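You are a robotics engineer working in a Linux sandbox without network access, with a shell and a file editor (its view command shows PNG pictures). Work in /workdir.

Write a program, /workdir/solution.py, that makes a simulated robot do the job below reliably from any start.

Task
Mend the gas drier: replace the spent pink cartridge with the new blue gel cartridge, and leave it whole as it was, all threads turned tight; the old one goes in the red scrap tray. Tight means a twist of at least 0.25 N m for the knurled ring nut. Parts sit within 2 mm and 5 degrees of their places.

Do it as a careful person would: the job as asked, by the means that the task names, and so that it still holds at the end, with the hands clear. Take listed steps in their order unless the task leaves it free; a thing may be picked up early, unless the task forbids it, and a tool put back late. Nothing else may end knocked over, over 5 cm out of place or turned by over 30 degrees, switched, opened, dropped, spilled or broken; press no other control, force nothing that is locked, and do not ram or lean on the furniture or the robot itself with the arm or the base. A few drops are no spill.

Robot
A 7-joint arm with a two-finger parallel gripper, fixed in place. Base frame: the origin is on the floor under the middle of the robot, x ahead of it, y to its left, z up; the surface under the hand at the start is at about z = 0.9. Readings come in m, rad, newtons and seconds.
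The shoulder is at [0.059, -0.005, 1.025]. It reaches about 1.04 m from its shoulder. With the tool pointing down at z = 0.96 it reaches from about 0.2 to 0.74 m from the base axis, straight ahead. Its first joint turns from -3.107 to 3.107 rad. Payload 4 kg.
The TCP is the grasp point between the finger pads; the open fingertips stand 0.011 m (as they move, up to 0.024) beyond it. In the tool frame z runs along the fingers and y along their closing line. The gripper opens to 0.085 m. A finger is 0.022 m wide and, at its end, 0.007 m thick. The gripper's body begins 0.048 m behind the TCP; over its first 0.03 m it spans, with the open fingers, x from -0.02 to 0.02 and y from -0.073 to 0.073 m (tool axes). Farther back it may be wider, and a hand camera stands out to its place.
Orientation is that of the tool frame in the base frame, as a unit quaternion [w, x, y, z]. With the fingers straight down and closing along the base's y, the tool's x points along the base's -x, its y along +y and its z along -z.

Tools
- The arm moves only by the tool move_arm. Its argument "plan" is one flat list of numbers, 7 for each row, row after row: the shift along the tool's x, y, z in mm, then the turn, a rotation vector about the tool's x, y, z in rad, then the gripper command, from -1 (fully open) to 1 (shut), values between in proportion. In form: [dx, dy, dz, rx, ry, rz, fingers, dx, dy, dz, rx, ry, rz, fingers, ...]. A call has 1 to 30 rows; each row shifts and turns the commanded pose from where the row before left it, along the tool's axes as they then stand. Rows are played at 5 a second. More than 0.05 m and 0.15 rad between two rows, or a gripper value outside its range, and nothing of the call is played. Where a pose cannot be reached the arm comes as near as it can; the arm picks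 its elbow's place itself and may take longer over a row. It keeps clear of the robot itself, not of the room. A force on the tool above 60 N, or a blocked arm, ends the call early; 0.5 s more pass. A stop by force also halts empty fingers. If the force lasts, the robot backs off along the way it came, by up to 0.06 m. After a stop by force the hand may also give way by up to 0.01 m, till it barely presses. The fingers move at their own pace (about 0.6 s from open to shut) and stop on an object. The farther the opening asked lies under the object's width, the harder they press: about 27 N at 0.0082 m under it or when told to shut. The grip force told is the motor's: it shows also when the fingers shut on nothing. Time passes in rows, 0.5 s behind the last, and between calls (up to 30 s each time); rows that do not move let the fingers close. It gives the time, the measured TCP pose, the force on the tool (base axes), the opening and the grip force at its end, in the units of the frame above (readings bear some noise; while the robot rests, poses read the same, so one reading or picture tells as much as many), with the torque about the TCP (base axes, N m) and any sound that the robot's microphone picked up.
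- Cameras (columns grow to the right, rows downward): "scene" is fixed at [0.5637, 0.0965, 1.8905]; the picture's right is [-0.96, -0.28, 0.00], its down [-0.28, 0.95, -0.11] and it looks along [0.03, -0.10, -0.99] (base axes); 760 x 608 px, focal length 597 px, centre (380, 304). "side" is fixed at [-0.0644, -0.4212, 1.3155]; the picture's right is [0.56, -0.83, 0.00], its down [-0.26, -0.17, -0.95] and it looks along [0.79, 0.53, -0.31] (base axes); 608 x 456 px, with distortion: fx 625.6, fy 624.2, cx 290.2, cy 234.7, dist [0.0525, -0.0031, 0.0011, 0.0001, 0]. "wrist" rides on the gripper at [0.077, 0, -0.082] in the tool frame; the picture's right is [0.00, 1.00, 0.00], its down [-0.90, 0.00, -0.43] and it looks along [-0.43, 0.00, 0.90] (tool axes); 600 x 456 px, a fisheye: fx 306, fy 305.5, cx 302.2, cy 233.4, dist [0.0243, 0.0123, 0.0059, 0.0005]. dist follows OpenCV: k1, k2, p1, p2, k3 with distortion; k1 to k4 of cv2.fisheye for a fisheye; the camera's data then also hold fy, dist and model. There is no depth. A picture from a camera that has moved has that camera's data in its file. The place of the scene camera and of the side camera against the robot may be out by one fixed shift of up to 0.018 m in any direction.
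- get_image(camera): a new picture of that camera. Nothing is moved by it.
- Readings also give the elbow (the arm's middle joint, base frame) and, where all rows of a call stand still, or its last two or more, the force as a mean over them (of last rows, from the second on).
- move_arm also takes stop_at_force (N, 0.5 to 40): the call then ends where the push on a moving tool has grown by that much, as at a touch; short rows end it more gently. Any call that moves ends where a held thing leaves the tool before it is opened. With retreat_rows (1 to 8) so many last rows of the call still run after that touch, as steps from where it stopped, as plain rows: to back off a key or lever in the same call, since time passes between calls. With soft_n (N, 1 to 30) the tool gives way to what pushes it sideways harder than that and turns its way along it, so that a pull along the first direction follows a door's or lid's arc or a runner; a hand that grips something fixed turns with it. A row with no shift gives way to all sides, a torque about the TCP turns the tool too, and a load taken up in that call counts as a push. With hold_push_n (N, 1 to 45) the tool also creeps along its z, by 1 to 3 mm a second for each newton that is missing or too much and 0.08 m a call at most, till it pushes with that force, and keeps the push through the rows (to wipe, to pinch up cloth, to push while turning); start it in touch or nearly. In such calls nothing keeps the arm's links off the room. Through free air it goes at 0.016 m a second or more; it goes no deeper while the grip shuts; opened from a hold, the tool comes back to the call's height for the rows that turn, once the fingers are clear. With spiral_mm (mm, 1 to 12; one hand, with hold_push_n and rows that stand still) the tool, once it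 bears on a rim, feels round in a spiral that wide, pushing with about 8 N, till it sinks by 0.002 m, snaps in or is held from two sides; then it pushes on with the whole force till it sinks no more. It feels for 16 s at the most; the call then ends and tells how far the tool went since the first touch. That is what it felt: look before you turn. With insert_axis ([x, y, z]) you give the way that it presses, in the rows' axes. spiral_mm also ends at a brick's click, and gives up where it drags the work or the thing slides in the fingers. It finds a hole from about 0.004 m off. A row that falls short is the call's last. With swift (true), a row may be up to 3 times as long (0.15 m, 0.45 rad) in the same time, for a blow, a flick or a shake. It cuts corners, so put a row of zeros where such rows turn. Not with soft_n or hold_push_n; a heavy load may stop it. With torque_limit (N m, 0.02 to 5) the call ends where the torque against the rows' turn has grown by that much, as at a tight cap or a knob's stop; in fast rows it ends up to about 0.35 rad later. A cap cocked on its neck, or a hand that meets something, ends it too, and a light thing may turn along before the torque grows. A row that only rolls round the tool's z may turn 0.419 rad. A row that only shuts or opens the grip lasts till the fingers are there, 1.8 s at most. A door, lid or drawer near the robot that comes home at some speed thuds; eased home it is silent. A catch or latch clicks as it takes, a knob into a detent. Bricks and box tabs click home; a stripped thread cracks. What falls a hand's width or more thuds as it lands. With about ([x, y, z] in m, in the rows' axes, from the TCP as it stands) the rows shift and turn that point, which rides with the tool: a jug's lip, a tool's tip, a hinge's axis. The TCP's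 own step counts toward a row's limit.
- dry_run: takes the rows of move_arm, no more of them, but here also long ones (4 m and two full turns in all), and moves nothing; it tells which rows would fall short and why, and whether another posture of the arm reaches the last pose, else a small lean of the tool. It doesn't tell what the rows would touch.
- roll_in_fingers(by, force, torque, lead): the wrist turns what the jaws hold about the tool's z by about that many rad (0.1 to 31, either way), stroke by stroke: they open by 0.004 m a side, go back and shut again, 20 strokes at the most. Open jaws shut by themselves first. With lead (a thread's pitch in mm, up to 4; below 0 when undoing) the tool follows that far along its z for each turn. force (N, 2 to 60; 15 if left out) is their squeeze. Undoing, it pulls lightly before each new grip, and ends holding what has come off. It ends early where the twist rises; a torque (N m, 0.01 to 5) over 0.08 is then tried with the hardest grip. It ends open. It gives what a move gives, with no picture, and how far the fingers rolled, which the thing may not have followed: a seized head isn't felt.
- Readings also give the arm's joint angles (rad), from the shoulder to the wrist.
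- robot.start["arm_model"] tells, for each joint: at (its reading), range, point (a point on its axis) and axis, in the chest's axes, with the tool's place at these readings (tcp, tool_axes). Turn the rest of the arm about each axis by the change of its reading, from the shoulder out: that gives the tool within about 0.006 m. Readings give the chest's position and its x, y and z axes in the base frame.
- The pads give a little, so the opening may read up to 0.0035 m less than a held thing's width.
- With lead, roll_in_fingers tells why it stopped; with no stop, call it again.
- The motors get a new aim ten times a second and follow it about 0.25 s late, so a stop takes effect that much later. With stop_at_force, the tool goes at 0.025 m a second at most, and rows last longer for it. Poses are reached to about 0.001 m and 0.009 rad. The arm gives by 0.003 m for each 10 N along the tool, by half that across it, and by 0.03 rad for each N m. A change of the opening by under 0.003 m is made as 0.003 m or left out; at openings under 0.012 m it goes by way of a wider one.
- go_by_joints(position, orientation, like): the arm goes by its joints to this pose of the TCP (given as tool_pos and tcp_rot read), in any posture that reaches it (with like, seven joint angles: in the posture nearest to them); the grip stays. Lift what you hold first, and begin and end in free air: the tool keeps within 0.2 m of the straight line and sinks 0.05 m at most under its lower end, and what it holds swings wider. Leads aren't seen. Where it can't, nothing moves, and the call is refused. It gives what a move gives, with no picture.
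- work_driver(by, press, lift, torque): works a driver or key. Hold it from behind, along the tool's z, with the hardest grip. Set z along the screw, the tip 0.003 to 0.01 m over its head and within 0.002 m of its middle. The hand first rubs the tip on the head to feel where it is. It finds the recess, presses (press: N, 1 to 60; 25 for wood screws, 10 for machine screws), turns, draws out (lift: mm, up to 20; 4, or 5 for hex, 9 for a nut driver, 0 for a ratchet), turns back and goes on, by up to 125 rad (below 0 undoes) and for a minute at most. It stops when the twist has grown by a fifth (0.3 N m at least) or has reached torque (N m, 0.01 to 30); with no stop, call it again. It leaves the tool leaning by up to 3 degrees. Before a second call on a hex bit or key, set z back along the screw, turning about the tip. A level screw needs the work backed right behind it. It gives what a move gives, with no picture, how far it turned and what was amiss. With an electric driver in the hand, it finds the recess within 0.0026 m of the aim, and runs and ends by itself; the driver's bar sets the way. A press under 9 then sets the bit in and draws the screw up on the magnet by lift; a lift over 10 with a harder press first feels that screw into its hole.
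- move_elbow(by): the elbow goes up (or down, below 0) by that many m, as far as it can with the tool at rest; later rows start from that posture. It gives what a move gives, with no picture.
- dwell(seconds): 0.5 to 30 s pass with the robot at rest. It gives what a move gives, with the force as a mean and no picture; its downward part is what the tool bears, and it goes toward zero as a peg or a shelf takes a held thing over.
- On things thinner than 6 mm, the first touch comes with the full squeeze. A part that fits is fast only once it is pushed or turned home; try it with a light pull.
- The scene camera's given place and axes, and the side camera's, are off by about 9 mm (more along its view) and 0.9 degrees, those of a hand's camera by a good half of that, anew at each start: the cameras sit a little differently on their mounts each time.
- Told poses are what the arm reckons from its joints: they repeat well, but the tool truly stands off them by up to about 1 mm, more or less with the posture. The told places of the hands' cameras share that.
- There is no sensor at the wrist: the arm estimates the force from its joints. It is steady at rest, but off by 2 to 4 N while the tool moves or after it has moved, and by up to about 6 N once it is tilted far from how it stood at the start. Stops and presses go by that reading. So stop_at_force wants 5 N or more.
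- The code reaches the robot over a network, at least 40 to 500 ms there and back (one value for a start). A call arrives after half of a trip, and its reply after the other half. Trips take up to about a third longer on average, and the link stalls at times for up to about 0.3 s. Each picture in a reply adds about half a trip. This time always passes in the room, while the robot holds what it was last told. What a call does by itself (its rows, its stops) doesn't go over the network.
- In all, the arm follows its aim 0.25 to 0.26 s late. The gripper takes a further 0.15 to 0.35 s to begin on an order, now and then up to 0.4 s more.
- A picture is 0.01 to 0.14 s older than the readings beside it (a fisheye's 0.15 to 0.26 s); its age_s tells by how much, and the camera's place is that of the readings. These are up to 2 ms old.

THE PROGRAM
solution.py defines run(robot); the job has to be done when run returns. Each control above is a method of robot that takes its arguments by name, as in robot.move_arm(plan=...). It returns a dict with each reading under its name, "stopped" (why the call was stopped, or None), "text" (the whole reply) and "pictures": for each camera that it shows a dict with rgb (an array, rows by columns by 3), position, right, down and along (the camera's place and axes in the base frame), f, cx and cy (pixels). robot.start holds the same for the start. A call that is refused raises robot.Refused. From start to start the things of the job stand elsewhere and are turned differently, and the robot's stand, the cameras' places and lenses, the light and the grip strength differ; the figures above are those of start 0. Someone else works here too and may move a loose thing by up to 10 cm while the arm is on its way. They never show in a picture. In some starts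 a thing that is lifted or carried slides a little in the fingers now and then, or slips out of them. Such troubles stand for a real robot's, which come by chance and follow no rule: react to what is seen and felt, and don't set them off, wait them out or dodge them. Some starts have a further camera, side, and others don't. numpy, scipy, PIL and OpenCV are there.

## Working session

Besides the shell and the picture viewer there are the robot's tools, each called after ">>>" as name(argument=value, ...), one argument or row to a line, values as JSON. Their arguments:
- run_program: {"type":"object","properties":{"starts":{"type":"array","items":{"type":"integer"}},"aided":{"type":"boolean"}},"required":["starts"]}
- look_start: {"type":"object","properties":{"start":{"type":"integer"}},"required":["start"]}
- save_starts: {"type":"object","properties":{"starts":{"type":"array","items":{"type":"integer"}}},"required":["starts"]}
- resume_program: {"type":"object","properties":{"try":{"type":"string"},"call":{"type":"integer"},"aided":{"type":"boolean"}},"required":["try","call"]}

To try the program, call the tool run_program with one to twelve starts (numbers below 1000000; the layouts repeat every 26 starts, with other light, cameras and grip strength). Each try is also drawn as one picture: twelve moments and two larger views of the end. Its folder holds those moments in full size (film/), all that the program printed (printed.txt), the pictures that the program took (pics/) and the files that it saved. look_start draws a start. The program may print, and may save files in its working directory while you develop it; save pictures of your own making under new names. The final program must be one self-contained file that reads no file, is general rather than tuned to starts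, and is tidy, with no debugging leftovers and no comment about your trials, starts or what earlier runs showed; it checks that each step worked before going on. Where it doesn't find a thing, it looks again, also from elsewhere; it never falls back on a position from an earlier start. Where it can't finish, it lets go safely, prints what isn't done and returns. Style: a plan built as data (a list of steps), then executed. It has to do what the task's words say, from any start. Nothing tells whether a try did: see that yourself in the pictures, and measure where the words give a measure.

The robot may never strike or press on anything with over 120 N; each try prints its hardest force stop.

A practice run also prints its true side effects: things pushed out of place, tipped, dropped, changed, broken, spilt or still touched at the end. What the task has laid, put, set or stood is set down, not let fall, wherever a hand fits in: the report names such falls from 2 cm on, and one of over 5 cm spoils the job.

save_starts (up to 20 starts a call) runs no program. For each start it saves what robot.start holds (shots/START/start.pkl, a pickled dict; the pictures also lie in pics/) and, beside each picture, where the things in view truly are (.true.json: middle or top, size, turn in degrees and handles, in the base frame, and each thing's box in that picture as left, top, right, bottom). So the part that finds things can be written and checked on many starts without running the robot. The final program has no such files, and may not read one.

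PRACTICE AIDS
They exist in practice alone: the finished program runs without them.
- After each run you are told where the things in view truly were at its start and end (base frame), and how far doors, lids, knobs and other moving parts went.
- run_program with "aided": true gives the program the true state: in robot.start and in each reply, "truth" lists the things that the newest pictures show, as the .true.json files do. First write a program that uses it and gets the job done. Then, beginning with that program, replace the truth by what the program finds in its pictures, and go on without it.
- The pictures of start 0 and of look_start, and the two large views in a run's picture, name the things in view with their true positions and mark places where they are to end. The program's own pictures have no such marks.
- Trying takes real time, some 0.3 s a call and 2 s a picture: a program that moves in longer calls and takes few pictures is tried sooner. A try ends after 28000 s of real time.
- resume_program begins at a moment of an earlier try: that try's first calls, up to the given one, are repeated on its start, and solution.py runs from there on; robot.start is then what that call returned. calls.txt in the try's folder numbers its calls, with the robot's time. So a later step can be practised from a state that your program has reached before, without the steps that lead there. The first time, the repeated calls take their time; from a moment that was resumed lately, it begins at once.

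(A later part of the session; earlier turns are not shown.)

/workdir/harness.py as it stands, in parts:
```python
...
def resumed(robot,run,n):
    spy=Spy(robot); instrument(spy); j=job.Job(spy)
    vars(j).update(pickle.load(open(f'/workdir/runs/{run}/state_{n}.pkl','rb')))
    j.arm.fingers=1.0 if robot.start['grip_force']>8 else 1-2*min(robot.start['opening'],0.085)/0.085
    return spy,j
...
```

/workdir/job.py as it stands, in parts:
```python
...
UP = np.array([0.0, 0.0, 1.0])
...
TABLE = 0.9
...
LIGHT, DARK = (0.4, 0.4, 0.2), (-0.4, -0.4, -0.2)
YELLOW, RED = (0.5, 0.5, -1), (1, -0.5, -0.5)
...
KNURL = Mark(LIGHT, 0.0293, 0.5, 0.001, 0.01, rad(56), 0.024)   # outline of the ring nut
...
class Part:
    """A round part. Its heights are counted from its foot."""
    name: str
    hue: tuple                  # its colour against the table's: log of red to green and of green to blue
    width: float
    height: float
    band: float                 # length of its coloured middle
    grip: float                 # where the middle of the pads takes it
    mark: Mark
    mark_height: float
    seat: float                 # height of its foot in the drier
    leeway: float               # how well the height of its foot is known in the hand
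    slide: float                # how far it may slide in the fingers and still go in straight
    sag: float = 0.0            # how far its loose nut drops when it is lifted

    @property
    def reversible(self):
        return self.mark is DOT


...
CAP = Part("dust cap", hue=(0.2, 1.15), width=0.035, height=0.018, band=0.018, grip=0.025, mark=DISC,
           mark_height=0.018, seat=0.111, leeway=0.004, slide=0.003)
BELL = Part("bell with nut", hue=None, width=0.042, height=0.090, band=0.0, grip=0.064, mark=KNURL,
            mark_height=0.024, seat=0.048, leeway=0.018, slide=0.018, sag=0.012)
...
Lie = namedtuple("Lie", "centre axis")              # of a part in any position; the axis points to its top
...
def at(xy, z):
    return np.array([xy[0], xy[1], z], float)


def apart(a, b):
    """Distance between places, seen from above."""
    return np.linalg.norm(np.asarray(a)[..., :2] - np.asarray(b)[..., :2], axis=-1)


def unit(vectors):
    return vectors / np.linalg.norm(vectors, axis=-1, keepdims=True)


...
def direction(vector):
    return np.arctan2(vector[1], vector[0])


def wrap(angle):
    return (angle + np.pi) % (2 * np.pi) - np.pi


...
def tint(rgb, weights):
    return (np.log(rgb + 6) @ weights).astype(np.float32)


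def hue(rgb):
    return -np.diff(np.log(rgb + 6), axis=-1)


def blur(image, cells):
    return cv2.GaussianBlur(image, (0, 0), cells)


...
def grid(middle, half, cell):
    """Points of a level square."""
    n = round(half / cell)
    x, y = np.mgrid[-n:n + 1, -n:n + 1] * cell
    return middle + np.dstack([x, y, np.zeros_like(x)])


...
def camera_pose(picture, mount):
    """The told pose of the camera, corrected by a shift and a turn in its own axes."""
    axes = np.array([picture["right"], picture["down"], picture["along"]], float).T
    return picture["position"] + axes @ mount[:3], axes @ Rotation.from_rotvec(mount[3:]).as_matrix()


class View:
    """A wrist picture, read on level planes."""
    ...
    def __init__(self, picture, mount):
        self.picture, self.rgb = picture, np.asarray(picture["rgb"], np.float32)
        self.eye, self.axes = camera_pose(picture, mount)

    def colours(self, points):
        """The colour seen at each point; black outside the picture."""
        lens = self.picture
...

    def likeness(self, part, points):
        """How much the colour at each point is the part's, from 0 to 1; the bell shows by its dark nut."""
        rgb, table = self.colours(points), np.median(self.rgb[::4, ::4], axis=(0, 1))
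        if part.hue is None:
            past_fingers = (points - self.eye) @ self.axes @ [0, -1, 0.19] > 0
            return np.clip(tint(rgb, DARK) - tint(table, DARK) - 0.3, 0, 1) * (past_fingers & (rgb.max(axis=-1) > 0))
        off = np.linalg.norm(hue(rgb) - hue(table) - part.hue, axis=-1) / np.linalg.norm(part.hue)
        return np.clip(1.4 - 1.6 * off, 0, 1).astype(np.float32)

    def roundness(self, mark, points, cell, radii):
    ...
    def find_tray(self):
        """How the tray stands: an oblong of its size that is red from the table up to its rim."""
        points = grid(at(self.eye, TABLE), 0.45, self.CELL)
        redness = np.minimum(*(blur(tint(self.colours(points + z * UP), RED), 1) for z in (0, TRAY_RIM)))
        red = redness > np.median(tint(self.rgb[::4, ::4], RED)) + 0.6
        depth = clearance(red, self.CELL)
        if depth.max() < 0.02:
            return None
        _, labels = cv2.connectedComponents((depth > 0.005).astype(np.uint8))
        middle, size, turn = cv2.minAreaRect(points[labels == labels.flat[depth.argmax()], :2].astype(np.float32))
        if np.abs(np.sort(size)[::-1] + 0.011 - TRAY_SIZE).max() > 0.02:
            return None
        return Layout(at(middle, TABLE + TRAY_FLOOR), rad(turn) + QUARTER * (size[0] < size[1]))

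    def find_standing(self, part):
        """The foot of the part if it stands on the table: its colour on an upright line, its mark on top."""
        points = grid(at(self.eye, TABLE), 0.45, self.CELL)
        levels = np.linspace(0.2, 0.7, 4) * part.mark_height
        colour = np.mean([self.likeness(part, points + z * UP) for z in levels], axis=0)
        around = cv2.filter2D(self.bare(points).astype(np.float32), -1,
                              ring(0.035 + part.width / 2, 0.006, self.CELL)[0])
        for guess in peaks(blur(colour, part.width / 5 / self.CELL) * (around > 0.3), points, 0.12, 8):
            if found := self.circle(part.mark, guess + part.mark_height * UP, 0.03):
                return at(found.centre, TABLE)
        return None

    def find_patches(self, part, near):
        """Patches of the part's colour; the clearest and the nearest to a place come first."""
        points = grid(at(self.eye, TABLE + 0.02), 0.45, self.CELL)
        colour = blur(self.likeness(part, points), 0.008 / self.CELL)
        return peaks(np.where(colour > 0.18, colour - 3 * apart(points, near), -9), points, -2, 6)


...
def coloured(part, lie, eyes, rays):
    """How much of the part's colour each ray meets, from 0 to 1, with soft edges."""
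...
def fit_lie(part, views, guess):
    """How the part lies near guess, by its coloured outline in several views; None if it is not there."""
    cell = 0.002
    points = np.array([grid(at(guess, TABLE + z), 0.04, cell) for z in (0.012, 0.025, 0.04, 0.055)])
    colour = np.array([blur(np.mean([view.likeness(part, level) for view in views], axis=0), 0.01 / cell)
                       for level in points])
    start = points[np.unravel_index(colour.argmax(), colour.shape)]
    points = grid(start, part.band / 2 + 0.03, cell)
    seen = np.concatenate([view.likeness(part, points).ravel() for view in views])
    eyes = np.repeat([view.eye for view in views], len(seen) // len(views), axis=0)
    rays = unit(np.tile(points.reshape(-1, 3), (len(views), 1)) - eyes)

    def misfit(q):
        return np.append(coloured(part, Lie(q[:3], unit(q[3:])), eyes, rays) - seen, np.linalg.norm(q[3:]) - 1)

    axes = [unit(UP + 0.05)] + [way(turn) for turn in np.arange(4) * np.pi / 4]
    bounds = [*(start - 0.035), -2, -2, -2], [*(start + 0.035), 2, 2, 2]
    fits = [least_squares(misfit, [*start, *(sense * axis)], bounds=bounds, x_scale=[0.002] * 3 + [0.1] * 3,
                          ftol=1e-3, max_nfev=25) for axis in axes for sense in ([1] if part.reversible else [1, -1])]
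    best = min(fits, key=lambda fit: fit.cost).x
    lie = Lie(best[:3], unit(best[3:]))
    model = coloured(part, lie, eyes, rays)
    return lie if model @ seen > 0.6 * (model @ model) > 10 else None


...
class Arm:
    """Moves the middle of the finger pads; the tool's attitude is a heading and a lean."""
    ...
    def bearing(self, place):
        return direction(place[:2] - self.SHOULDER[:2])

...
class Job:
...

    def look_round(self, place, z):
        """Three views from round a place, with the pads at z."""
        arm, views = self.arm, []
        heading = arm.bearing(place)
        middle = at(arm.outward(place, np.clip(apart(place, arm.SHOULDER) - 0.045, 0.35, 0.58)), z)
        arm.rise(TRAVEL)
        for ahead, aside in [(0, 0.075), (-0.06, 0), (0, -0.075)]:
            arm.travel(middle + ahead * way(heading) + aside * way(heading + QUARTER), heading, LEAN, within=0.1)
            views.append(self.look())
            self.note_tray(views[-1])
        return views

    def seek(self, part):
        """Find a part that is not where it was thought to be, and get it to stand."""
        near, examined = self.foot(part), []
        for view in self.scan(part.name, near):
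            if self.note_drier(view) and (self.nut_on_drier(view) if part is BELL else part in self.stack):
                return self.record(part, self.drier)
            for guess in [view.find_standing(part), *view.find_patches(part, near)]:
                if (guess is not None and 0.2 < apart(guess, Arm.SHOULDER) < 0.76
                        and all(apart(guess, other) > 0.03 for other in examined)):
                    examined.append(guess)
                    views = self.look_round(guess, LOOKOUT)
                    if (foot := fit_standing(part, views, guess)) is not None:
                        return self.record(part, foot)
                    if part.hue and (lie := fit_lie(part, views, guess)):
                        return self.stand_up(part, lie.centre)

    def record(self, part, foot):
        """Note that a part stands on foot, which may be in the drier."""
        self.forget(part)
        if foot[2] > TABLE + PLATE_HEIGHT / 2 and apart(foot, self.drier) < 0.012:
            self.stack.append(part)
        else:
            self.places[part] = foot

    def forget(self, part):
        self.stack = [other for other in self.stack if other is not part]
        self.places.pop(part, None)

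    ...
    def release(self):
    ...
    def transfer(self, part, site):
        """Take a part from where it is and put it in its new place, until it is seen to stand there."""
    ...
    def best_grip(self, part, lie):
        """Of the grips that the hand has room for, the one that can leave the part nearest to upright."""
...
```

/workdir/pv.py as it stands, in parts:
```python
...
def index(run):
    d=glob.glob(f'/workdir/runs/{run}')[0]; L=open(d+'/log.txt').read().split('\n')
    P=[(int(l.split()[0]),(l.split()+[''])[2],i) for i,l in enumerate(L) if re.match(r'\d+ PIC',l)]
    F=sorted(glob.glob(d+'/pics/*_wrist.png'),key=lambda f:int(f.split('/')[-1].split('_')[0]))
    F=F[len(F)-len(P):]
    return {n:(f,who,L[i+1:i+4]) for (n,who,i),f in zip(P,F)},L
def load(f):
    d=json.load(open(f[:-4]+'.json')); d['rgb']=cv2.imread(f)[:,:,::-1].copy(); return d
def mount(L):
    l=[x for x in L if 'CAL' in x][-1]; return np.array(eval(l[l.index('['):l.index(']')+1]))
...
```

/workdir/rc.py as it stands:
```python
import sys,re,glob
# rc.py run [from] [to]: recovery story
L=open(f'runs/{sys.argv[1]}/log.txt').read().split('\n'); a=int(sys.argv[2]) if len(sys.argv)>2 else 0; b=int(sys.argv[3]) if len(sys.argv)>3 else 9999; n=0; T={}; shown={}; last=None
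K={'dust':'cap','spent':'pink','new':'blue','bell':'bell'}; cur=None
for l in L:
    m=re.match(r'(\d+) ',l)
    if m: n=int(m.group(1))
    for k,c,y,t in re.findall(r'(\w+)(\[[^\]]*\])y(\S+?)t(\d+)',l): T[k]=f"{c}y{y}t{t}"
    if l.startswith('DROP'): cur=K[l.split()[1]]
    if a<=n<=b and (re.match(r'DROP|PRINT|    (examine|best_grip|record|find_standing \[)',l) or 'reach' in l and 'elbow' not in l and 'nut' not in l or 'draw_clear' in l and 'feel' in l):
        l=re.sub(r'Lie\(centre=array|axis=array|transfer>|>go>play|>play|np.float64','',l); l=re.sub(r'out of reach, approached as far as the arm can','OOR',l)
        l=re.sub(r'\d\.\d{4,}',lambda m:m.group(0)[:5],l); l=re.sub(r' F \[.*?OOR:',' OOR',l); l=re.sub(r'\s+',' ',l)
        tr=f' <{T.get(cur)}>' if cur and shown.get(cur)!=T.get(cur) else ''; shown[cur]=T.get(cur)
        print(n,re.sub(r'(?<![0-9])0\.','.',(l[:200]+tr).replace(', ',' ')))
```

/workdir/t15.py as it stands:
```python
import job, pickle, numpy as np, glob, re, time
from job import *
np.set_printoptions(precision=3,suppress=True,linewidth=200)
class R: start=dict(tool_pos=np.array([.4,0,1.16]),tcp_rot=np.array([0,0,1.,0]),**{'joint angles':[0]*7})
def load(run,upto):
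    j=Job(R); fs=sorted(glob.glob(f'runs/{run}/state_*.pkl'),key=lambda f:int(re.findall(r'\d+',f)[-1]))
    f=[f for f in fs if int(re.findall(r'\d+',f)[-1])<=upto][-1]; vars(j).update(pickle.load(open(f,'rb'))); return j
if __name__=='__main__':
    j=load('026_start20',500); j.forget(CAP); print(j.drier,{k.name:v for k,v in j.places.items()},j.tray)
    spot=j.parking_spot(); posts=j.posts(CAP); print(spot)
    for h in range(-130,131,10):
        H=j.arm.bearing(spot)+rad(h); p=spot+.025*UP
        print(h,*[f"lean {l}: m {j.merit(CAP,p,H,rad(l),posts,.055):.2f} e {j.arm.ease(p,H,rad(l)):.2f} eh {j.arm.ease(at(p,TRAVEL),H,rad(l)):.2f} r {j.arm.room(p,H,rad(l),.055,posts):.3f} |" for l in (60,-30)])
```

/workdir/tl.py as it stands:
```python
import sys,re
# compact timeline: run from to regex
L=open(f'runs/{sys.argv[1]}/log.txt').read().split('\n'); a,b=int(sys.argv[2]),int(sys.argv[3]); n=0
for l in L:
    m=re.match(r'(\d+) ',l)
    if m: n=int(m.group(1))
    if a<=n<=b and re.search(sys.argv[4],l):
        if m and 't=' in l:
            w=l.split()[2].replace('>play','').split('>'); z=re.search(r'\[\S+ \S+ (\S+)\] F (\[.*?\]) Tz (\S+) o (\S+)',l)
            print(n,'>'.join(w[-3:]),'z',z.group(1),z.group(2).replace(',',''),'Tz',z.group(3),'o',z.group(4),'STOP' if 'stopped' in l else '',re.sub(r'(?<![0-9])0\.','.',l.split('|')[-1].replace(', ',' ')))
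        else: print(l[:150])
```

```bash
cd /workdir && cat pv.py && for s in 10 20 22 25; do echo == $s; python3 rc.py 030_start$s | grep -A14 'DROP bell' | tail -15 | cut -c1-170; ls runs/030_start$s/pics | tail -42 | head -3; done
```

```text
import sys,re,glob,cv2,json,numpy as np
def index(run):
    d=glob.glob(f'/workdir/runs/{run}')[0]; L=open(d+'/log.txt').read().split('\n')
    P=[(int(l.split()[0]),(l.split()+[''])[2],i) for i,l in enumerate(L) if re.match(r'\d+ PIC',l)]
    F=sorted(glob.glob(d+'/pics/*_wrist.png'),key=lambda f:int(f.split('/')[-1].split('_')[0]))
    F=F[len(F)-len(P):]
    return {n:(f,who,L[i+1:i+4]) for (n,who,i),f in zip(P,F)},L
def load(f):
    d=json.load(open(f[:-4]+'.json')); d['rgb']=cv2.imread(f)[:,:,::-1].copy(); return d
def mount(L):
    l=[x for x in L if 'CAL' in x][-1]; return np.array(eval(l[l.index('['):l.index(']')+1]))
if __name__=='__main__':
    # pv.py cols scale crop run:n,n,n ...
    cols,s=int(sys.argv[1]),float(sys.argv[2]); crop=None if sys.argv[3]=='-' else list(map(int,sys.argv[3].split(','))); ims=[]
    for a in sys.argv[4:]:
        run,ns=a.split(':'); I,_=index(run)
        for n in map(int,ns.split(',')):
            im=cv2.imread(I[n][0])
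            if crop: im=im[crop[1]:crop[3],crop[0]:crop[2]]
            im=cv2.resize(im,None,fx=s,fy=s,interpolation=cv2.INTER_CUBIC if s>1 else cv2.INTER_AREA); cv2.putText(im,f"{run.split('start')[-1]}:{n}",(3,15),0,0.5,(0,255,255),1); ims.append(im)
    while len(ims)%cols: ims.append(ims[0]*0)
    cv2.imwrite('/workdir/v/m.png',np.vstack([np.hstack(ims[i:i+cols]) for i in range(0,len(ims),cols)]))
== 10
158 DROP bell with nut onto_table>approach>travel 0 of 8 <[.549 -.204 1.109]y-38.0t1>
160 PRINT bell with nut: it slipped out of the fingers <[.42 -.334 .926]y75.0t98>
160  record bell with nut [ .402 -.234 .9 ]
176  examine fit_standing bell with nut [ .443 -.325 .92 ] -> None
182  examine fit_standing bell with nut [ .439 -.365 .92 ] -> None
188  examine fit_standing bell with nut [ .495 -.277 .92 ] -> None
194  examine fit_standing bell with nut [ .501 -.145 .92 ] -> None
200  examine fit_standing bell with nut [ .533 -.183 .92 ] -> None
206  examine fit_standing bell with nut [.577 .034 .92 ] -> None
215  examine fit_standing bell with nut [ .563 -.231 .92 ] -> None
221  examine fit_standing bell with nut [ .597 -.209 .92 ] -> None
227  examine fit_standing bell with nut [ .563 -.271 .92 ] -> None
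236  examine fit_standing bell with nut [.573 .074 .92 ] -> None
242  examine fit_standing bell with nut [.649 .012 .92 ] -> None
248  examine fit_standing bell with nut [.607 .020 .92 ] -> None
285_wrist.json
285_wrist.png
287_wrist.json
== 20
568 DROP bell with nut into_drier>sight_drier>approach>travel 11 of 18 <[.416 -.313 1.137]y-132.0t0>
570 PRINT bell with nut: it slipped out of the fingers <[.359 -.312 .925]y-52.0t96>
570  record bell with nut [ .449 -.216 .9 ]
586  examine fit_standing bell with nut [ .384 -.301 .92 ] -> None
592  examine fit_standing bell with nut [ .508 -.185 .92 ] -> None
598  examine fit_standing bell with nut [ .544 -.167 .92 ] -> None
604  examine fit_standing bell with nut [ .370 -.263 .92 ] -> None
610  examine fit_standing bell with nut [ .580 -.149 .92 ] -> None
616  examine fit_standing bell with nut [.606 .064 .92 ] -> None
625  examine fit_standing bell with nut [ .507 -.241 .92 ] -> None
631  examine fit_standing bell with nut [ .539 -.217 .92 ] -> None
637  examine fit_standing bell with nut [ .571 -.193 .92 ] -> None
646  examine fit_standing bell with nut [ .579 -.086 .92 ] -> None
652  examine fit_standing bell with nut [.643 .05 .92 ] -> None
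658  examine fit_standing bell with nut [.683 .048 .92 ] -> None
714_wrist.json
714_wrist.png
716_wrist.json
== 22
516 DROP bell with nut pick>lift>rise 4 of 11 <[.45 -.159 .961]y-96.0t0>
519 PRINT bell with nut: it slipped out of the fingers <[.485 -.168 .926]y-107.0t98>
519  record bell with nut [ .555 -.020 .9 ]
535  examine fit_standing bell with nut [.541 .161 .92 ] -> None
541  examine fit_standing bell with nut [.609 .117 .92 ] -> None
547  examine fit_standing bell with nut [ .465 -.154 .92 ] -> None
553  examine fit_standing bell with nut [ .589 -.066 .92 ] -> None
559  examine fit_standing bell with nut [.573 .137 .92 ] -> None
565  examine fit_standing bell with nut [.555 .199 .92 ] -> None
574  examine fit_standing bell with nut [ .544 -.045 .92 ] -> None
580  examine fit_standing bell with nut [.594 .000 .92 ] -> None
586  examine fit_standing bell with nut [ .634 -.009 .92 ] -> None
592  examine fit_standing bell with nut [ .628 -.063 .92 ] -> None
598  examine fit_standing bell with nut [ .552 -.085 .92 ] -> None
607  examine fit_standing bell with nut [.544 .004 .92 ] -> None
955_wrist.json
955_wrist.png
958_wrist.json
== 25
176 DROP bell with nut onto_table>approach>travel 3 of 11 <[.578 -.104 1.136]y-16.0t0>
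178 PRINT bell with nut: it slipped out of the fingers <[.557 .045 .926]y-28.0t97>
178  record bell with nut [.446 .084 .9 ]
194  examine fit_standing bell with nut [.639 .156 .92 ] -> None
200  examine fit_standing bell with nut [.559 .006 .92 ] -> None
206  examine fit_standing bell with nut [.641 .196 .92 ] -> None
212  examine fit_standing bell with nut [.651 .266 .92 ] -> None
218  examine fit_standing bell with nut [.677 .142 .92 ] -> None
224  examine fit_standing bell with nut [.717 .142 .92 ] -> None
236  examine fit_standing bell with nut [.517 .133 .92 ] -> None
245  examine fit_standing bell with nut [.522 .029 .92 ] -> None
254  examine fit_standing bell with nut [.640 .234 .92 ] -> None
263  examine fit_standing bell with nut [ .592 -.110 .92 ] -> None
269  examine fit_standing bell with nut [ .512 -.068 .92 ] -> None
281  examine fit_standing bell with nut [ .375 -.294 .92 ] -> None
355_wrist.json
355_wrist.png
358_wrist.json
```

```bash
cd /workdir && python3 - <<'EOF'
import pv,re
for s,ns in [(10,range(170,177)),(20,range(580,587)),(22,range(541,548)),(25,range(194,201))]:
    I,_=pv.index(f'030_start{s}'); print(s,[n for n in I if n in ns])
EOF
python3 pv.py 2 1 - 030_start10:174 030_start20:584 030_start22:545 030_start25:198
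```

```text
10 [170, 172, 174, 176]
20 [580, 582, 584, 586]
22 [541, 543, 545, 547]
25 [194, 196, 198, 200]
```

View /workdir/v/m.png

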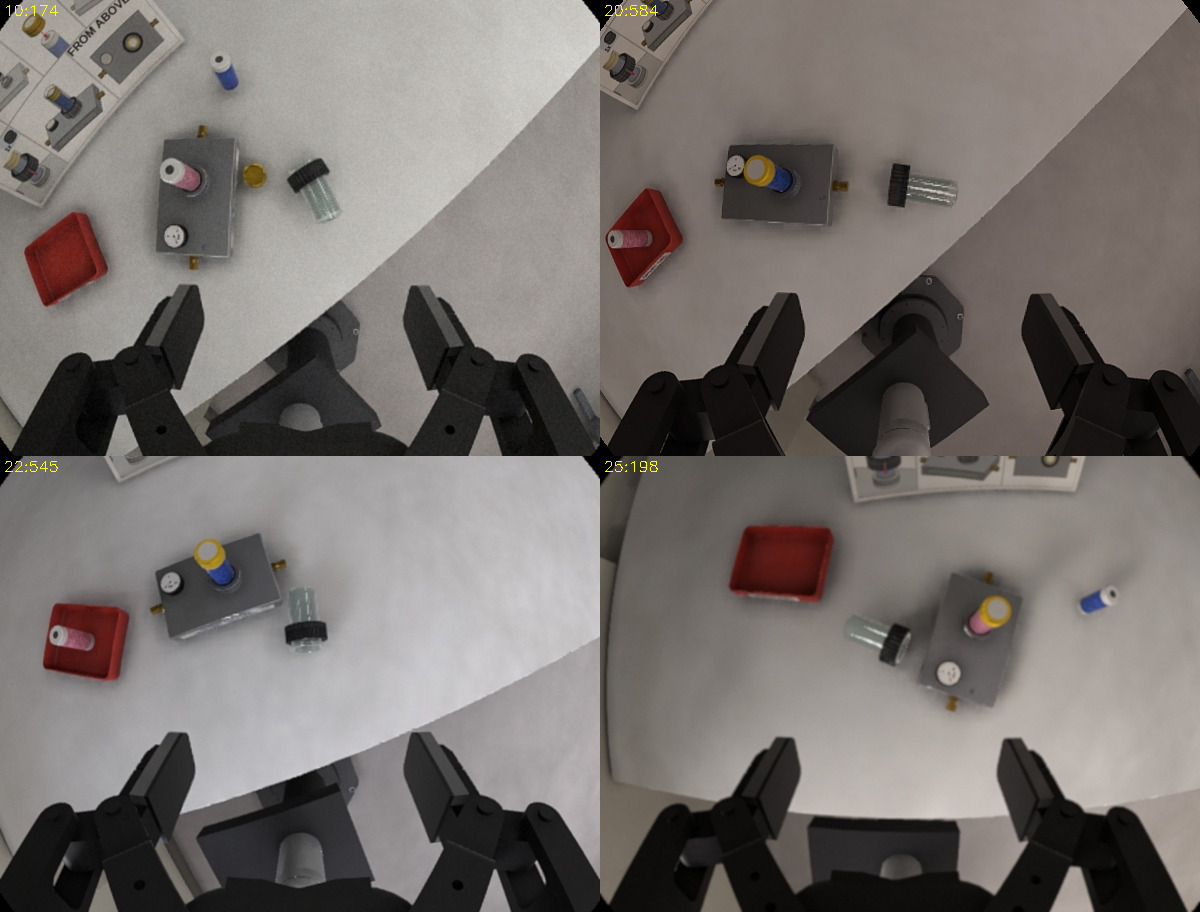

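```bash
cd /workdir && cat > t17.py <<'EOF'
import pv, job, numpy as np, cv2
from job import *
np.set_printoptions(precision=3,suppress=True,linewidth=200)
CASES={10:([.42,-.334,.926],[.445,-.338,.929],[172,174,176]),20:([.359,-.312,.925],[.386,-.289,.929],[582,584,586]),22:([.485,-.168,.926],[.464,-.163,.929],[543,545,547]),25:([.557,.045,.926],[.545,.017,.929],[196,198,200])}
def views(s,ns):
    I,L=pv.index(f'030_start{s}'); m=pv.mount(L); return [View(pv.load(I[n][0]),m) for n in ns]
if __name__=='__main__':
  ims=[]
  for s,(b,n,ns) in CASES.items():
    b,n=np.array(b),np.array(n); ax=unit(b-n); V=views(s,ns); row=[]
    for v in V:
        table=np.median(v.rgb[::4,::4],axis=(0,1)); side=unit(np.cross(ax,UP))
        pts=(b+np.linspace(0.0,0.04,20)[:,None,None]*ax+np.linspace(-.016,.016,16)[None,:,None]*side)
        h=(hue(v.colours(pts))-hue(table)).reshape(-1,2); l=(tint(v.colours(pts),LIGHT)-tint(table,LIGHT)).ravel()
        print(s,'glass',h.mean(0),h.std(0),'light',l.mean().round(2),l.std().round(2))
    v=V[1]; table=np.median(v.rgb[::4,::4],axis=(0,1)); P=grid(at(v.eye,TABLE+.02),.3,.002); rgb=blur(v.colours(P),1.5)
    g=np.log(rgb+6)@np.array([-.6,1,-.4])-np.log(table+6)@np.array([-.6,1,-.4])
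    ims.append(np.vstack([v.colours(P)[...,::-1],np.repeat(np.clip(g*1600+60,0,255)[...,None],3,2)]))
  cv2.imwrite('v/m.png',np.hstack(ims))
EOF
python3 t17.py
```

```text
10 glass [-0.074  0.008] [0.016 0.015] light -0.03 0.15
10 glass [-0.082  0.012] [0.016 0.012] light -0.11 0.11
10 glass [-0.077  0.018] [0.016 0.013] light -0.12 0.12
20 glass [-0.068  0.008] [0.01  0.012] light -0.06 0.18
20 glass [-0.074  0.006] [0.01  0.014] light -0.0 0.23
20 glass [-0.088  0.009] [0.011 0.012] light -0.09 0.17
22 glass [-0.083  0.019] [0.012 0.009] light -0.22 0.1
22 glass [-0.084  0.016] [0.012 0.01 ] light -0.27 0.1
22 glass [-0.081  0.01 ] [0.01  0.008] light -0.2 0.08
25 glass [-0.067 -0.004] [0.009 0.012] light 0.17 0.17
25 glass [-0.065  0.008] [0.008 0.013] light 0.04 0.17
25 glass [-0.07   0.025] [0.01  0.007] light -0.18 0.05[ WARN:0@0.674] global loadsave.cpp:1063 imwrite_ Unsupported depth image for selected encoder is fallbacked to CV_8U.
```

View /workdir/v/m.png

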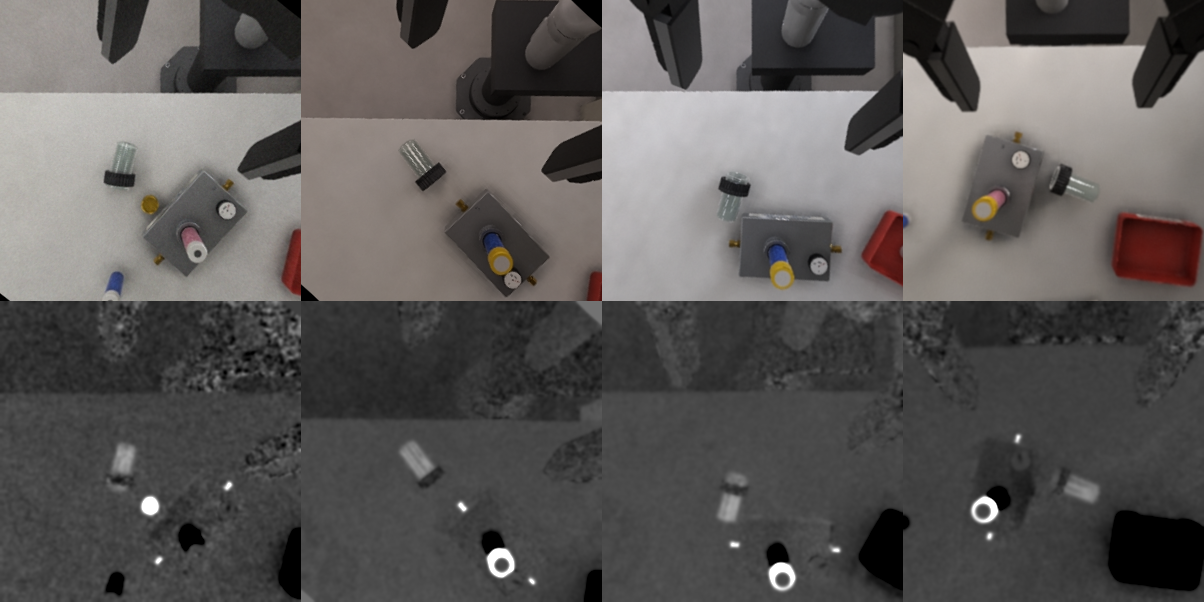

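```bash
cd /workdir && cp job.py job_v3c.py && python3 - <<'EOF'
s=open('job.py').read()
def rep(a,b,n=1):
    global s
    assert s.count(a)==n,(a,s.count(a)); s=s.replace(a,b)
rep('''BELL = Part("bell with nut", hue=None, width=0.042, height=0.090, band=0.0, grip=0.064, mark=KNURL,''',
    '''BELL = Part("bell with nut", hue=(-0.076, 0.012), width=0.042, height=0.090, band=0.060, grip=0.064, mark=KNURL,''')
rep('''    band: float                 # length of its coloured middle''','''    band: float                 # length of its coloured stretch''')
rep('''        self.eye, self.axes = camera_pose(picture, mount)

''','''        self.eye, self.axes = camera_pose(picture, mount)
        self.table = np.median(self.rgb[::4, ::4], axis=(0, 1))

''')
rep('''    def likeness(self, part, points):
        """How much the colour at each point is the part's, from 0 to 1; the bell shows by its dark nut."""
        rgb, table = self.colours(points), np.median(self.rgb[::4, ::4], axis=(0, 1))
        if part.hue is None:
            past_fingers = (points - self.eye) @ self.axes @ [0, -1, 0.19] > 0
            return np.clip(tint(rgb, DARK) - tint(table, DARK) - 0.3, 0, 1) * (past_fingers & (rgb.max(axis=-1) > 0))
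        off = np.linalg.norm(hue(rgb) - hue(table) - part.hue, axis=-1) / np.linalg.norm(part.hue)
        return np.clip(1.4 - 1.6 * off, 0, 1).astype(np.float32)
''','''    def darkness(self, points):
        """How much darker than the table each point is, from 0 to 1; the fingers do not count."""
        rgb, past_fingers = self.colours(points), (points - self.eye) @ self.axes @ [0, -1, 0.19] > 0
        return np.clip(tint(rgb, DARK) - tint(self.table, DARK) - 0.3, 0, 1) * (past_fingers & (rgb.max(axis=-1) > 0))

    def likeness(self, part, points):
        """How much the colour at each point is the part's, from 0 to 1."""
        rgb = self.colours(points)
        off = np.linalg.norm(hue(rgb) - hue(self.table) - part.hue, axis=-1) / np.linalg.norm(part.hue)
        if part is BELL:    # clear glass is never dark
            off += np.maximum(tint(rgb, DARK) - tint(self.table, DARK) - 0.5, 0) * 2
        return np.clip(1.4 - 1.6 * off, 0, 1).astype(np.float32)
''')
rep('''        levels = np.linspace(0.2, 0.7, 4) * part.mark_height
        colour = np.mean([self.likeness(part, points + z * UP) for z in levels], axis=0)
''','''        levels = [points + z * UP for z in np.linspace(0.2, 0.7, 4) * part.mark_height]
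        colour = np.mean([self.darkness(p) if part is BELL else self.likeness(part, p) for p in levels], axis=0)
''')
rep('''for axis in axes for sense in ([1] if part.reversible else [1, -1])]
    best = min(fits, key=lambda fit: fit.cost).x
    lie = Lie(best[:3], unit(best[3:]))
    model = coloured(part, lie, eyes, rays)
    return lie if model @ seen > 0.6 * (model @ model) > 10 else None
''','''for axis in axes for sense in ([1, -1] if part is CAP else [1])]
    best = min(fits, key=lambda fit: fit.cost).x
    lie = Lie(best[:3], unit(best[3:]))
    model = coloured(part, lie, eyes, rays)
    if not model @ seen > 0.6 * (model @ model) > 10:
        return None
    if part is BELL:        # its foot is the end with the dark nut
        ends = [np.mean([view.darkness(grid(lie.centre - sense * 0.043 * lie.axis, 0.01, cell)) for view in views])
                for sense in (1, -1)]
        return Lie(lie.centre, np.sign(ends[0] - ends[1]) * lie.axis) if max(ends) > 0.4 else None
    return lie
''')
rep('''if part.hue and (lie := fit_lie(part, views, guess)):''','''if lie := fit_lie(part, views, guess):''')
open('job.py','w').write(s)
EOF
cat > t18.py <<'EOF'
from t17 import *
import re
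ims=[]
for s,(b,n,ns) in CASES.items():
    b,n=np.array(b),np.array(n); ax=unit(b-n); I,L=pv.index(f'030_start{s}')
    scans=[k for k,(f,who,_) in I.items() if 'seek>scan' in who and k>ns[0]-12][:4]
    for k in scans:
        v=views(s,[k])[0]; P=list(v.find_patches(BELL,b+[.08,.05,0])); print(s,k,'patch err',[int(apart(p,b)*1e3) for p in P])
    tri=[k for k,(f,who,_) in I.items() if 'look_round' in who and k>=ns[0]-8]
    for i in range(0,min(len(tri),15),3):
        V=views(s,tri[i:i+3])
        lie=fit_lie(BELL,V,b+0.015*ax+[.01,-.008,0])
        print('   ',tri[i],lie and (((lie.centre-b)@np.array([ax,np.cross(ax,UP),UP]).T*1e3).round(1),np.degrees(wrap(direction(lie.axis)-direction(ax))).round(),np.degrees(np.arccos(lie.axis[2])).round()))
    v=views(s,[scans[0]])[0]; P=grid(at(v.eye,TABLE+.02),.3,.002)
    ims.append(np.vstack([v.colours(P)[...,::-1],np.repeat(v.likeness(BELL,P)[...,None]*255,3,2)]))
cv2.imwrite('v/m.png',np.hstack(ims).astype(np.uint8))
EOF
python3 t18.py
```

```text
10 170 patch err [8, 41, 48, 153, 158, 193]
10 209 patch err [6, 43, 52, 125, 161, 333]
10 230 patch err [15, 39, 53]
10 251 patch err [5, 45, 46, 44, 235, 345]
    172 (array([14.,  2., -6.]), np.float64(-2.0), np.float64(106.0))
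    178 (array([14. ,  2.4, -4.5]), np.float64(-3.0), np.float64(104.0))
    184 (array([13.9,  1.8, -4.6]), np.float64(-0.0), np.float64(106.0))
    190 (array([14.9,  0.6, -5.3]), np.float64(2.0), np.float64(105.0))
    196 (array([14.7,  1.5, -3.5]), np.float64(1.0), np.float64(105.0))
20 580 patch err [8, 48, 265]
20 619 patch err [2, 38, 105, 72, 40, 139]
20 640 patch err []
20 667 patch err [6, 45]
    582 (array([11.8,  0.4,  1. ]), np.float64(-3.0), np.float64(88.0))
    588 (array([9. , 2.8, 5.6]), np.float64(-2.0), np.float64(93.0))
    594 None
    600 (array([10.8,  1.3,  7. ]), np.float64(-3.0), np.float64(86.0))
    606 None
22 568 patch err [22, 46]
22 601 patch err [28]
22 610 patch err [29, 38, 23]
22 619 patch err [14, 50, 29]
    535 None
    541 None
    547 (array([27.6,  0.9, -1.5]), np.float64(8.0), np.float64(57.0))
    553 None
    559 None
25 188 patch err [24, 18]
25 227 patch err [34, 10]
25 230 patch err [26, 25]
25 239 patch err [17]
    190 None
    196 (array([13.7, -1.1, -6.4]), np.float64(1.0), np.float64(97.0))
    202 None
    208 None
    214 None
```

View /workdir/v/m.png

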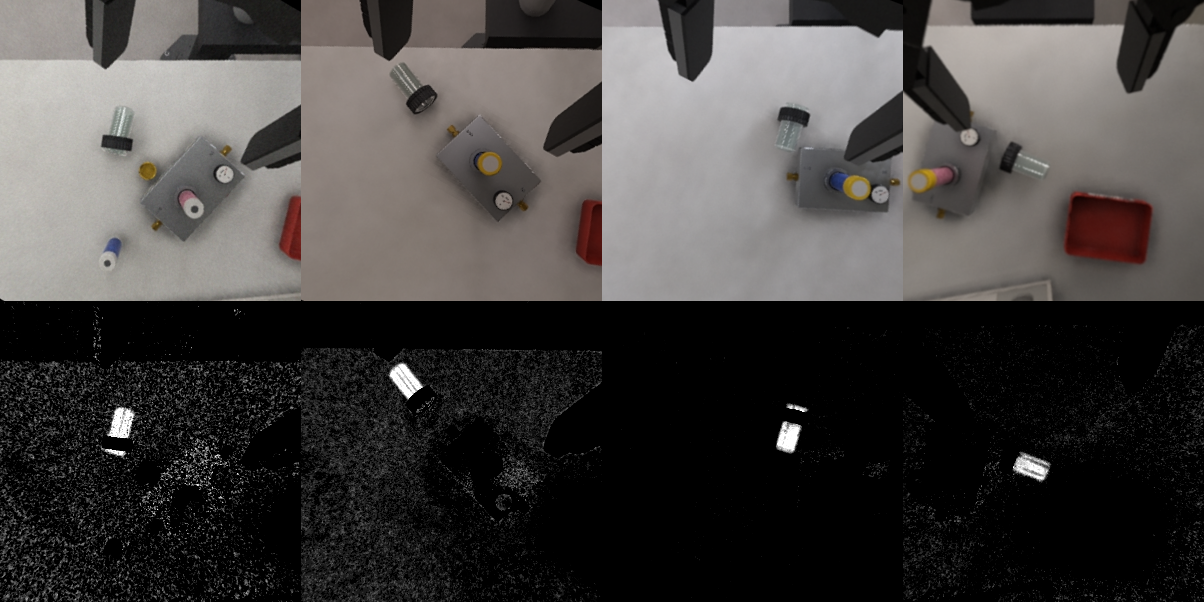

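```bash
cd /workdir && python3 - <<'EOF'
s=open('job.py').read()
def rep(a,b,n=1):
    global s
    assert s.count(a)==n,(a,s.count(a)); s=s.replace(a,b)
rep('''    def misfit(q):
        return np.append(coloured(part, Lie(q[:3], unit(q[3:])), eyes, rays) - seen, np.linalg.norm(q[3:]) - 1)
''','''    def lie_of(q):
        """The bell's stubby outline tells little of its tilt, so it is taken to lie level."""
        return Lie(q[:3], unit(q[3:] * [1, 1, part is not BELL]))

    def misfit(q):
        return np.append(coloured(part, lie_of(q), eyes, rays) - seen, np.linalg.norm(q[3:]) - 1)
''')
rep('''    best = min(fits, key=lambda fit: fit.cost).x
    lie = Lie(best[:3], unit(best[3:]))
''','''    lie = lie_of(min(fits, key=lambda fit: fit.cost).x)
''')
rep('''        red = redness > np.median(tint(self.rgb[::4, ::4], RED)) + 0.6''','''        red = redness > tint(self.table, RED) + 0.6''')
open('job.py','w').write(s)
EOF
python3 t18.py | grep -v patch; cat > t19.py <<'EOF'
from t17 import *
from t15 import load
for s,(b,n,ns) in CASES.items():
    b,n=np.array(b),np.array(n); ax=unit(b-n); V=views(s,ns); lie=fit_lie(BELL,V,b+0.015*ax)
    j=load(f'030_start{s}',ns[0]); j.forget(BELL); g=j.best_grip(BELL,lie)
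    print(s,lie.centre,round(np.degrees(wrap(direction(lie.axis)-j.arm.bearing(b)))),round(apart(b,Arm.SHOULDER),2),g and (g.pos,np.degrees(g[1:]).round()))
    print('   tray', [np.median(tint(v.rgb[::4,::4],RED))-tint(v.table,RED) for v in V])
EOF
python3 t19.py
```

```text
    172 (array([18.9,  2. , -9.4]), np.float64(-4.0), np.float64(90.0))
    178 (array([18.3,  2.6, -7.8]), np.float64(-4.0), np.float64(90.0))
    184 (array([ 19.8,   1. , -10.1]), np.float64(-4.0), np.float64(90.0))
    190 (array([20.6, -1.3, -9.9]), np.float64(-6.0), np.float64(90.0))
    196 (array([21.2, -0.5, -9.5]), np.float64(-6.0), np.float64(90.0))
    582 (array([11.4,  0.4,  1.1]), np.float64(-3.0), np.float64(90.0))
    588 (array([11. ,  2.7,  3.5]), np.float64(-2.0), np.float64(90.0))
    594 None
    600 (array([9.8, 1.3, 7. ]), np.float64(-3.0), np.float64(90.0))
    606 None
    535 None
    541 None
    547 (array([19.5,  1.6, -6.1]), np.float64(-1.0), np.float64(90.0))
    553 None
    559 None
    190 None
    196 (array([16.2, -1. , -8.7]), np.float64(2.0), np.float64(90.0))
    202 None
    208 None
    214 None
10 [ 0.403 -0.329  0.917] -151 0.49 (array([ 0.393, -0.327,  0.921]), array([-194.,  -30.,   60.,    0.]))
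   tray [np.float32(-0.008279562), np.float32(-0.009103775), np.float32(-0.0044369698)]
20 [ 0.35  -0.319  0.926] -96 0.43 (array([ 0.342, -0.325,  0.93 ]), array([-142.,  -30.,   60.,    0.]))
   tray [np.float32(-0.010553598), np.float32(-0.013664961), np.float32(-0.014617205)]
22 [ 0.504 -0.173  0.913] 7 0.46 None
   tray [np.float32(-0.009888649), np.float32(-0.011505127), np.float32(-0.0073702335)]
25 [0.562 0.06  0.917] 63 0.5 (array([0.562, 0.06 , 0.921]), array([69., 25., 25., 90.]))
   tray [np.float32(-0.012401819), np.float32(-0.0046036243), np.float32(-0.0033693314)]
```

```bash
cd /workdir && python3 - <<'EOF'
s=open('job.py').read()
def rep(a,b,n=1):
    global s
    assert s.count(a)==n,(a,s.count(a)); s=s.replace(a,b)
rep('''    points = np.array([grid(at(guess, TABLE + z), 0.04, cell) for z in (0.012, 0.025, 0.04, 0.055)])
''','''    lowest = TABLE + min(part.width, part.height) / 2
    points = np.array([grid(at(guess, lowest + z), 0.04, cell) for z in (0.001, 0.012, 0.025, 0.04)])
''')
rep('''    bounds = [*(start - 0.035), -2, -2, -2], [*(start + 0.035), 2, 2, 2]''','''    bounds = [*at(start - 0.035, lowest), -2, -2, -2], [*(start + 0.035), 2, 2, 2]''')
open('job.py','w').write(s)
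EOF
python3 t19.py | grep -v tray; ls runs/030_start{10,20,22,25}/*.pkl | tr '\n' ' '
cat > solution.py <<'EOF'
import sys; sys.path.insert(0,'/workdir')
import harness, job, numpy as np
def run(robot):
    b=[t for t in robot.start['truth'] if t['name']=='gas drier base']
    cases={(0.534,-0.19):('030_start10',148,'table'),(0.518,-0.158):('030_start20',0,'drier'),(0.588,-0.06):('030_start22',0,'drier'),(0.558,-0.098):('030_start25',0,'table')}
    import glob,re,os
    run=open('/workdir/case.txt').read().split(); name,site=run[0],run[1]
    n=max(int(re.findall(r'\d+',f)[-1]) for f in glob.glob(f'/workdir/runs/{name}/state_*.pkl'))
    spy,j=harness.resumed(robot,name,n)
    j.release(); j.record(job.BELL,job.at(j.arm.pos,job.TABLE))
    try: j.transfer(job.BELL,site); print('done')
    finally: print(spy.T['bell'],spy.T['nut'])
EOF
echo "030_start10 table" > case.txt
```

```text
10 [ 0.403 -0.329  0.921] -150 0.49 (array([ 0.393, -0.327,  0.925]), array([-193.,  -30.,   60.,    0.]))
20 [ 0.35  -0.319  0.926] -96 0.43 (array([ 0.342, -0.325,  0.93 ]), array([-142.,  -30.,   60.,    0.]))
22 [ 0.503 -0.173  0.921] 8 0.46 None
25 [0.562 0.059 0.921] 63 0.5 (array([0.562, 0.059, 0.925]), array([68., 25., 25., 90.]))
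runs/030_start10/state_147.pkl runs/030_start10/state_15.pkl runs/030_start20/state_148.pkl runs/030_start20/state_15.pkl runs/030_start20/state_203.pkl runs/030_start20/state_259.pkl runs/030_start20/state_342.pkl runs/030_start20/state_448.pkl runs/030_start20/state_557.pkl runs/030_start22/state_147.pkl runs/030_start22/state_15.pkl runs/030_start22/state_195.pkl runs/030_start22/state_256.pkl runs/030_start22/state_367.pkl runs/030_start22/state_453.pkl runs/030_start22/state_506.pkl runs/030_start25/state_165.pkl runs/030_start25/state_33.pkl 
```

>>> resume_program(
  try="030_start10",
  call=160,
  aided=true,
)

```text
start 10: the program ran to its end; ended at 492 s after 71 calls; force stops 0; side effects: none; picture: runs/031_start10/film.png
truly, at the start (base frame, m): gas drier base middle [0.534, -0.191, 0.926], turned -43.0 degrees; blue gel cartridge middle [0.652, -0.346, 0.942], turned 88.0 degrees; dust cap middle [0.548, -0.204, 1.02], turned -43.0 degrees; guard bell middle [0.548, -0.204, 0.993], turned -43.0 degrees; knurled ring nut middle [0.548, -0.204, 0.948], turned -43.0 degrees; spent pink cartridge middle [0.548, -0.204, 0.978], turned -43.0 degrees; scrap top [0.624, 0.082, 0.904], turned -103.0 degrees; red scrap tray middle [0.624, 0.082, 0.917], turned -103.0 degrees
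truly, at the end (base frame, m): gas drier base middle [0.534, -0.19, 0.926], turned -43.0 degrees; blue gel cartridge middle [0.652, -0.346, 0.942], turned 88.0 degrees; dust cap middle [0.5, -0.279, 0.909], turned -79.0 degrees; guard bell middle [0.404, -0.265, 0.945], turned -92.0 degrees; knurled ring nut middle [0.404, -0.264, 0.912], turned 20.0 degrees; spent pink cartridge middle [0.549, -0.204, 0.978], turned -42.0 degrees; scrap top [0.624, 0.082, 0.904], turned -103.0 degrees; red scrap tray middle [0.624, 0.082, 0.917], turned -103.0 degrees
done
((0.404, -0.265, 0.945), -92.0, 0) ((0.404, -0.264, 0.912), 20.0, 0)
```

```bash
cd /workdir && python3 rc.py 031_start10 | cut -c1-170; python3 tl.py 031_start10 1 80 'turn_over' | cut -c1-170; echo "030_start22 drier" > case.txt
```

```text
3  record bell with nut [ .402 -.234 .9 ]
14  examine fit_standing bell with nut [ .408 -.328 .92 ] -> None
14  examine fit_lie bell with nut [ .408 -.328 .92 ] -> ([ .403  -.329 .921 ]) ([-.973 .230 -. ]))
14  record bell with nut [ .403 -.329 .9 ]
20  examine fit_standing bell with nut [ .403 -.329 .921 ] -> None
20  examine fit_lie bell with nut [ .403 -.329 .921 ] -> ([ .403 -.329 .921 ]) ([-.971 .236 . ]))
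20  best_grip [ .393 -.327 .925 ] [-194. -30. 60. .]
29  record bell with nut [ .469 -.332 .9 ]
38  record bell with nut [ .469 -.332 .9 ]
44  examine fit_standing bell with nut [ .469 -.332 .9 ] -> [ .461 -.332 .904 ]
44  record bell with nut [ .461 -.332 .904 ]
65  record bell with nut [ .403 -.264 .9 ]
21 turn_over>travel>go z 1.079 [-0.6 0.8 -0.5] Tz -0.03 o 0.0853   
22 stand_up>turn_over>jaws z 1.079 [-0.6 0.9 -0.5] Tz -0.03 o 0.0564   
23 descend>lower>feel z 0.9325 [1.8 1.3 1.1] Tz 0.01 o 0.0564   
24 descend>lower>feel z 0.9301 [1.7 0.9 1.5] Tz 0.01 o 0.0564   
25 stand_up>turn_over>jaws z 0.9304 [1.7 0.8 1.5] Tz 0.01 o 0.0413   nut[.445 -.339 .929]y-96.0t91
26 <genexpr>>feel z 0.9457 [1.1 0.8 -3.1] Tz -0.06 o 0.0413   bell[.42 -.334 .941]y75.0t97 nut[.444 -.339 .943]y-99.0t90
27 lift>rise>go z 1.17 [0.6 1.4 -4.2] Tz -0.04 o 0.0413   bell[.419 -.333 1.166]y75.0t97 nut[.443 -.338 1.168]y-100.0t89
28 turn_over>travel>go z 1.1684 [1.4 2.1 -2.3] Tz -0.05 o 0.0413   bell[.469 -.332 1.139]y-80.0t8 nut[.464 -.332 1.094]y33.0t8
29 turn_over>travel>go z 1.1676 [1.8 1.8 -1.7] Tz 0.01 o 0.0413   bell[.469 -.332 1.138]y-79.0t8
30 turn_over>lower>feel z 1.0256 [1.2 1.2 -0.7] Tz 0.13 o 0.0413   bell[.469 -.332 .996]y-79.0t8 nut[.464 -.332 .952]y33.0t8 leaflet[.865 -.121 1.033]y-84.0t0
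31 turn_over>lower>feel z 0.9811 [2.6 2.0 2.9] Tz 0.02 o 0.0413   bell[.469 -.332 .952]y-79.0t7 nut[.464 -.333 .912]y33.0t0
32 turn_over>lower>feel z 0.9796 [2.7 1.8 0.3] Tz 0.03 o 0.0413 STOP  bell[.468 -.332 .95]y-79.0t8 nut[.464 -.332 .912]y33.0t1
33 turn_over>release>jaws z 0.9795 [2.5 1.6 -0.8] Tz 0.05 o 0.0572   bell[.464 -.332 .945]y-80.0t0 nut[.463 -.333 .912]y33.0t0
34 release>rise>go z 1.078 [2.1 1.9 -3.1] Tz 0.04 o 0.0572   
35 turn_over>release>jaws z 1.0777 [2.1 1.9 -3.1] Tz 0.03 o 0.0853   
36 turn_over>release>raise_elbow z 1.0777 [2.0 1.9 -3.1] Tz 0.03 o 0.0853   
```

>>> resume_program(
  try="030_start22",
  call=519,
  aided=true,
)

```text
start 22: the program crashed; ended at 1442 s after 251 calls; force stops 0; side effects: none; picture: runs/032_start22/film.png
truly, at the start (base frame, m): gas drier base middle [0.588, -0.056, 0.926], turned -92.0 degrees; blue gel cartridge middle [0.732, 0.077, 0.942], turned -40.0 degrees; dust cap middle [0.587, -0.076, 1.02], turned -92.0 degrees; guard bell middle [0.587, -0.076, 0.993], turned -92.0 degrees; knurled ring nut middle [0.587, -0.076, 0.948], turned -92.0 degrees; spent pink cartridge middle [0.587, -0.076, 0.978], turned -92.0 degrees; scrap top [0.601, 0.198, 0.904], turned -123.0 degrees; red scrap tray middle [0.601, 0.198, 0.917], turned -123.0 degrees
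truly, at the end (base frame, m): gas drier base middle [0.588, -0.063, 0.926], turned -93.0 degrees; blue gel cartridge middle [0.587, -0.082, 0.978], turned 55.0 degrees; dust cap middle [0.587, -0.083, 1.02], turned -86.0 degrees; guard bell middle [0.498, -0.145, 0.925], turned -124.0 degrees; knurled ring nut middle [0.485, -0.118, 0.93], turned -155.0 degrees; spent pink cartridge middle [0.605, 0.192, 0.946], turned 137.0 degrees; scrap top [0.605, 0.191, 0.904], turned -120.0 degrees
((0.498, -0.145, 0.925), -124.0, 97) ((0.485, -0.118, 0.93), -155.0, 96)
Traceback (most recent call last):
  File "solution.py", line 11, in run
    try: j.transfer(job.BELL,site); print('done')
         ~~~~~~~~~~^^^^^^^^^^^^^^^
  File "/workdir/job.py", line 953, in transfer
    self.find(part, max(rad([25, 30, 35, 40, 15, 5]), key=lambda lean: min(
    ~~~~~~~~~^^^^^^^^^^^^^^^^^^^^^^^^^^^^^^^^^^^^^^^^^^^^^^^^^^^^^^^^^^^^^^
  File "/workdir/job.py", line 777, in find
    self.seek(part)
    ~~~~~~~~~^^^^^^
  File "/workdir/job.py", line 718, in seek
    return self.stand_up(part, lie.centre)
           ~~~~~~~~~~~~~^^^^^^^^^^^^^^^^^^
  File "/workdir/job.py", line 981, in stand_up
    raise Unfinished(f"the {part.name} could not be stood up")
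job.Unfinished: the bell with nut could not be stood up
```

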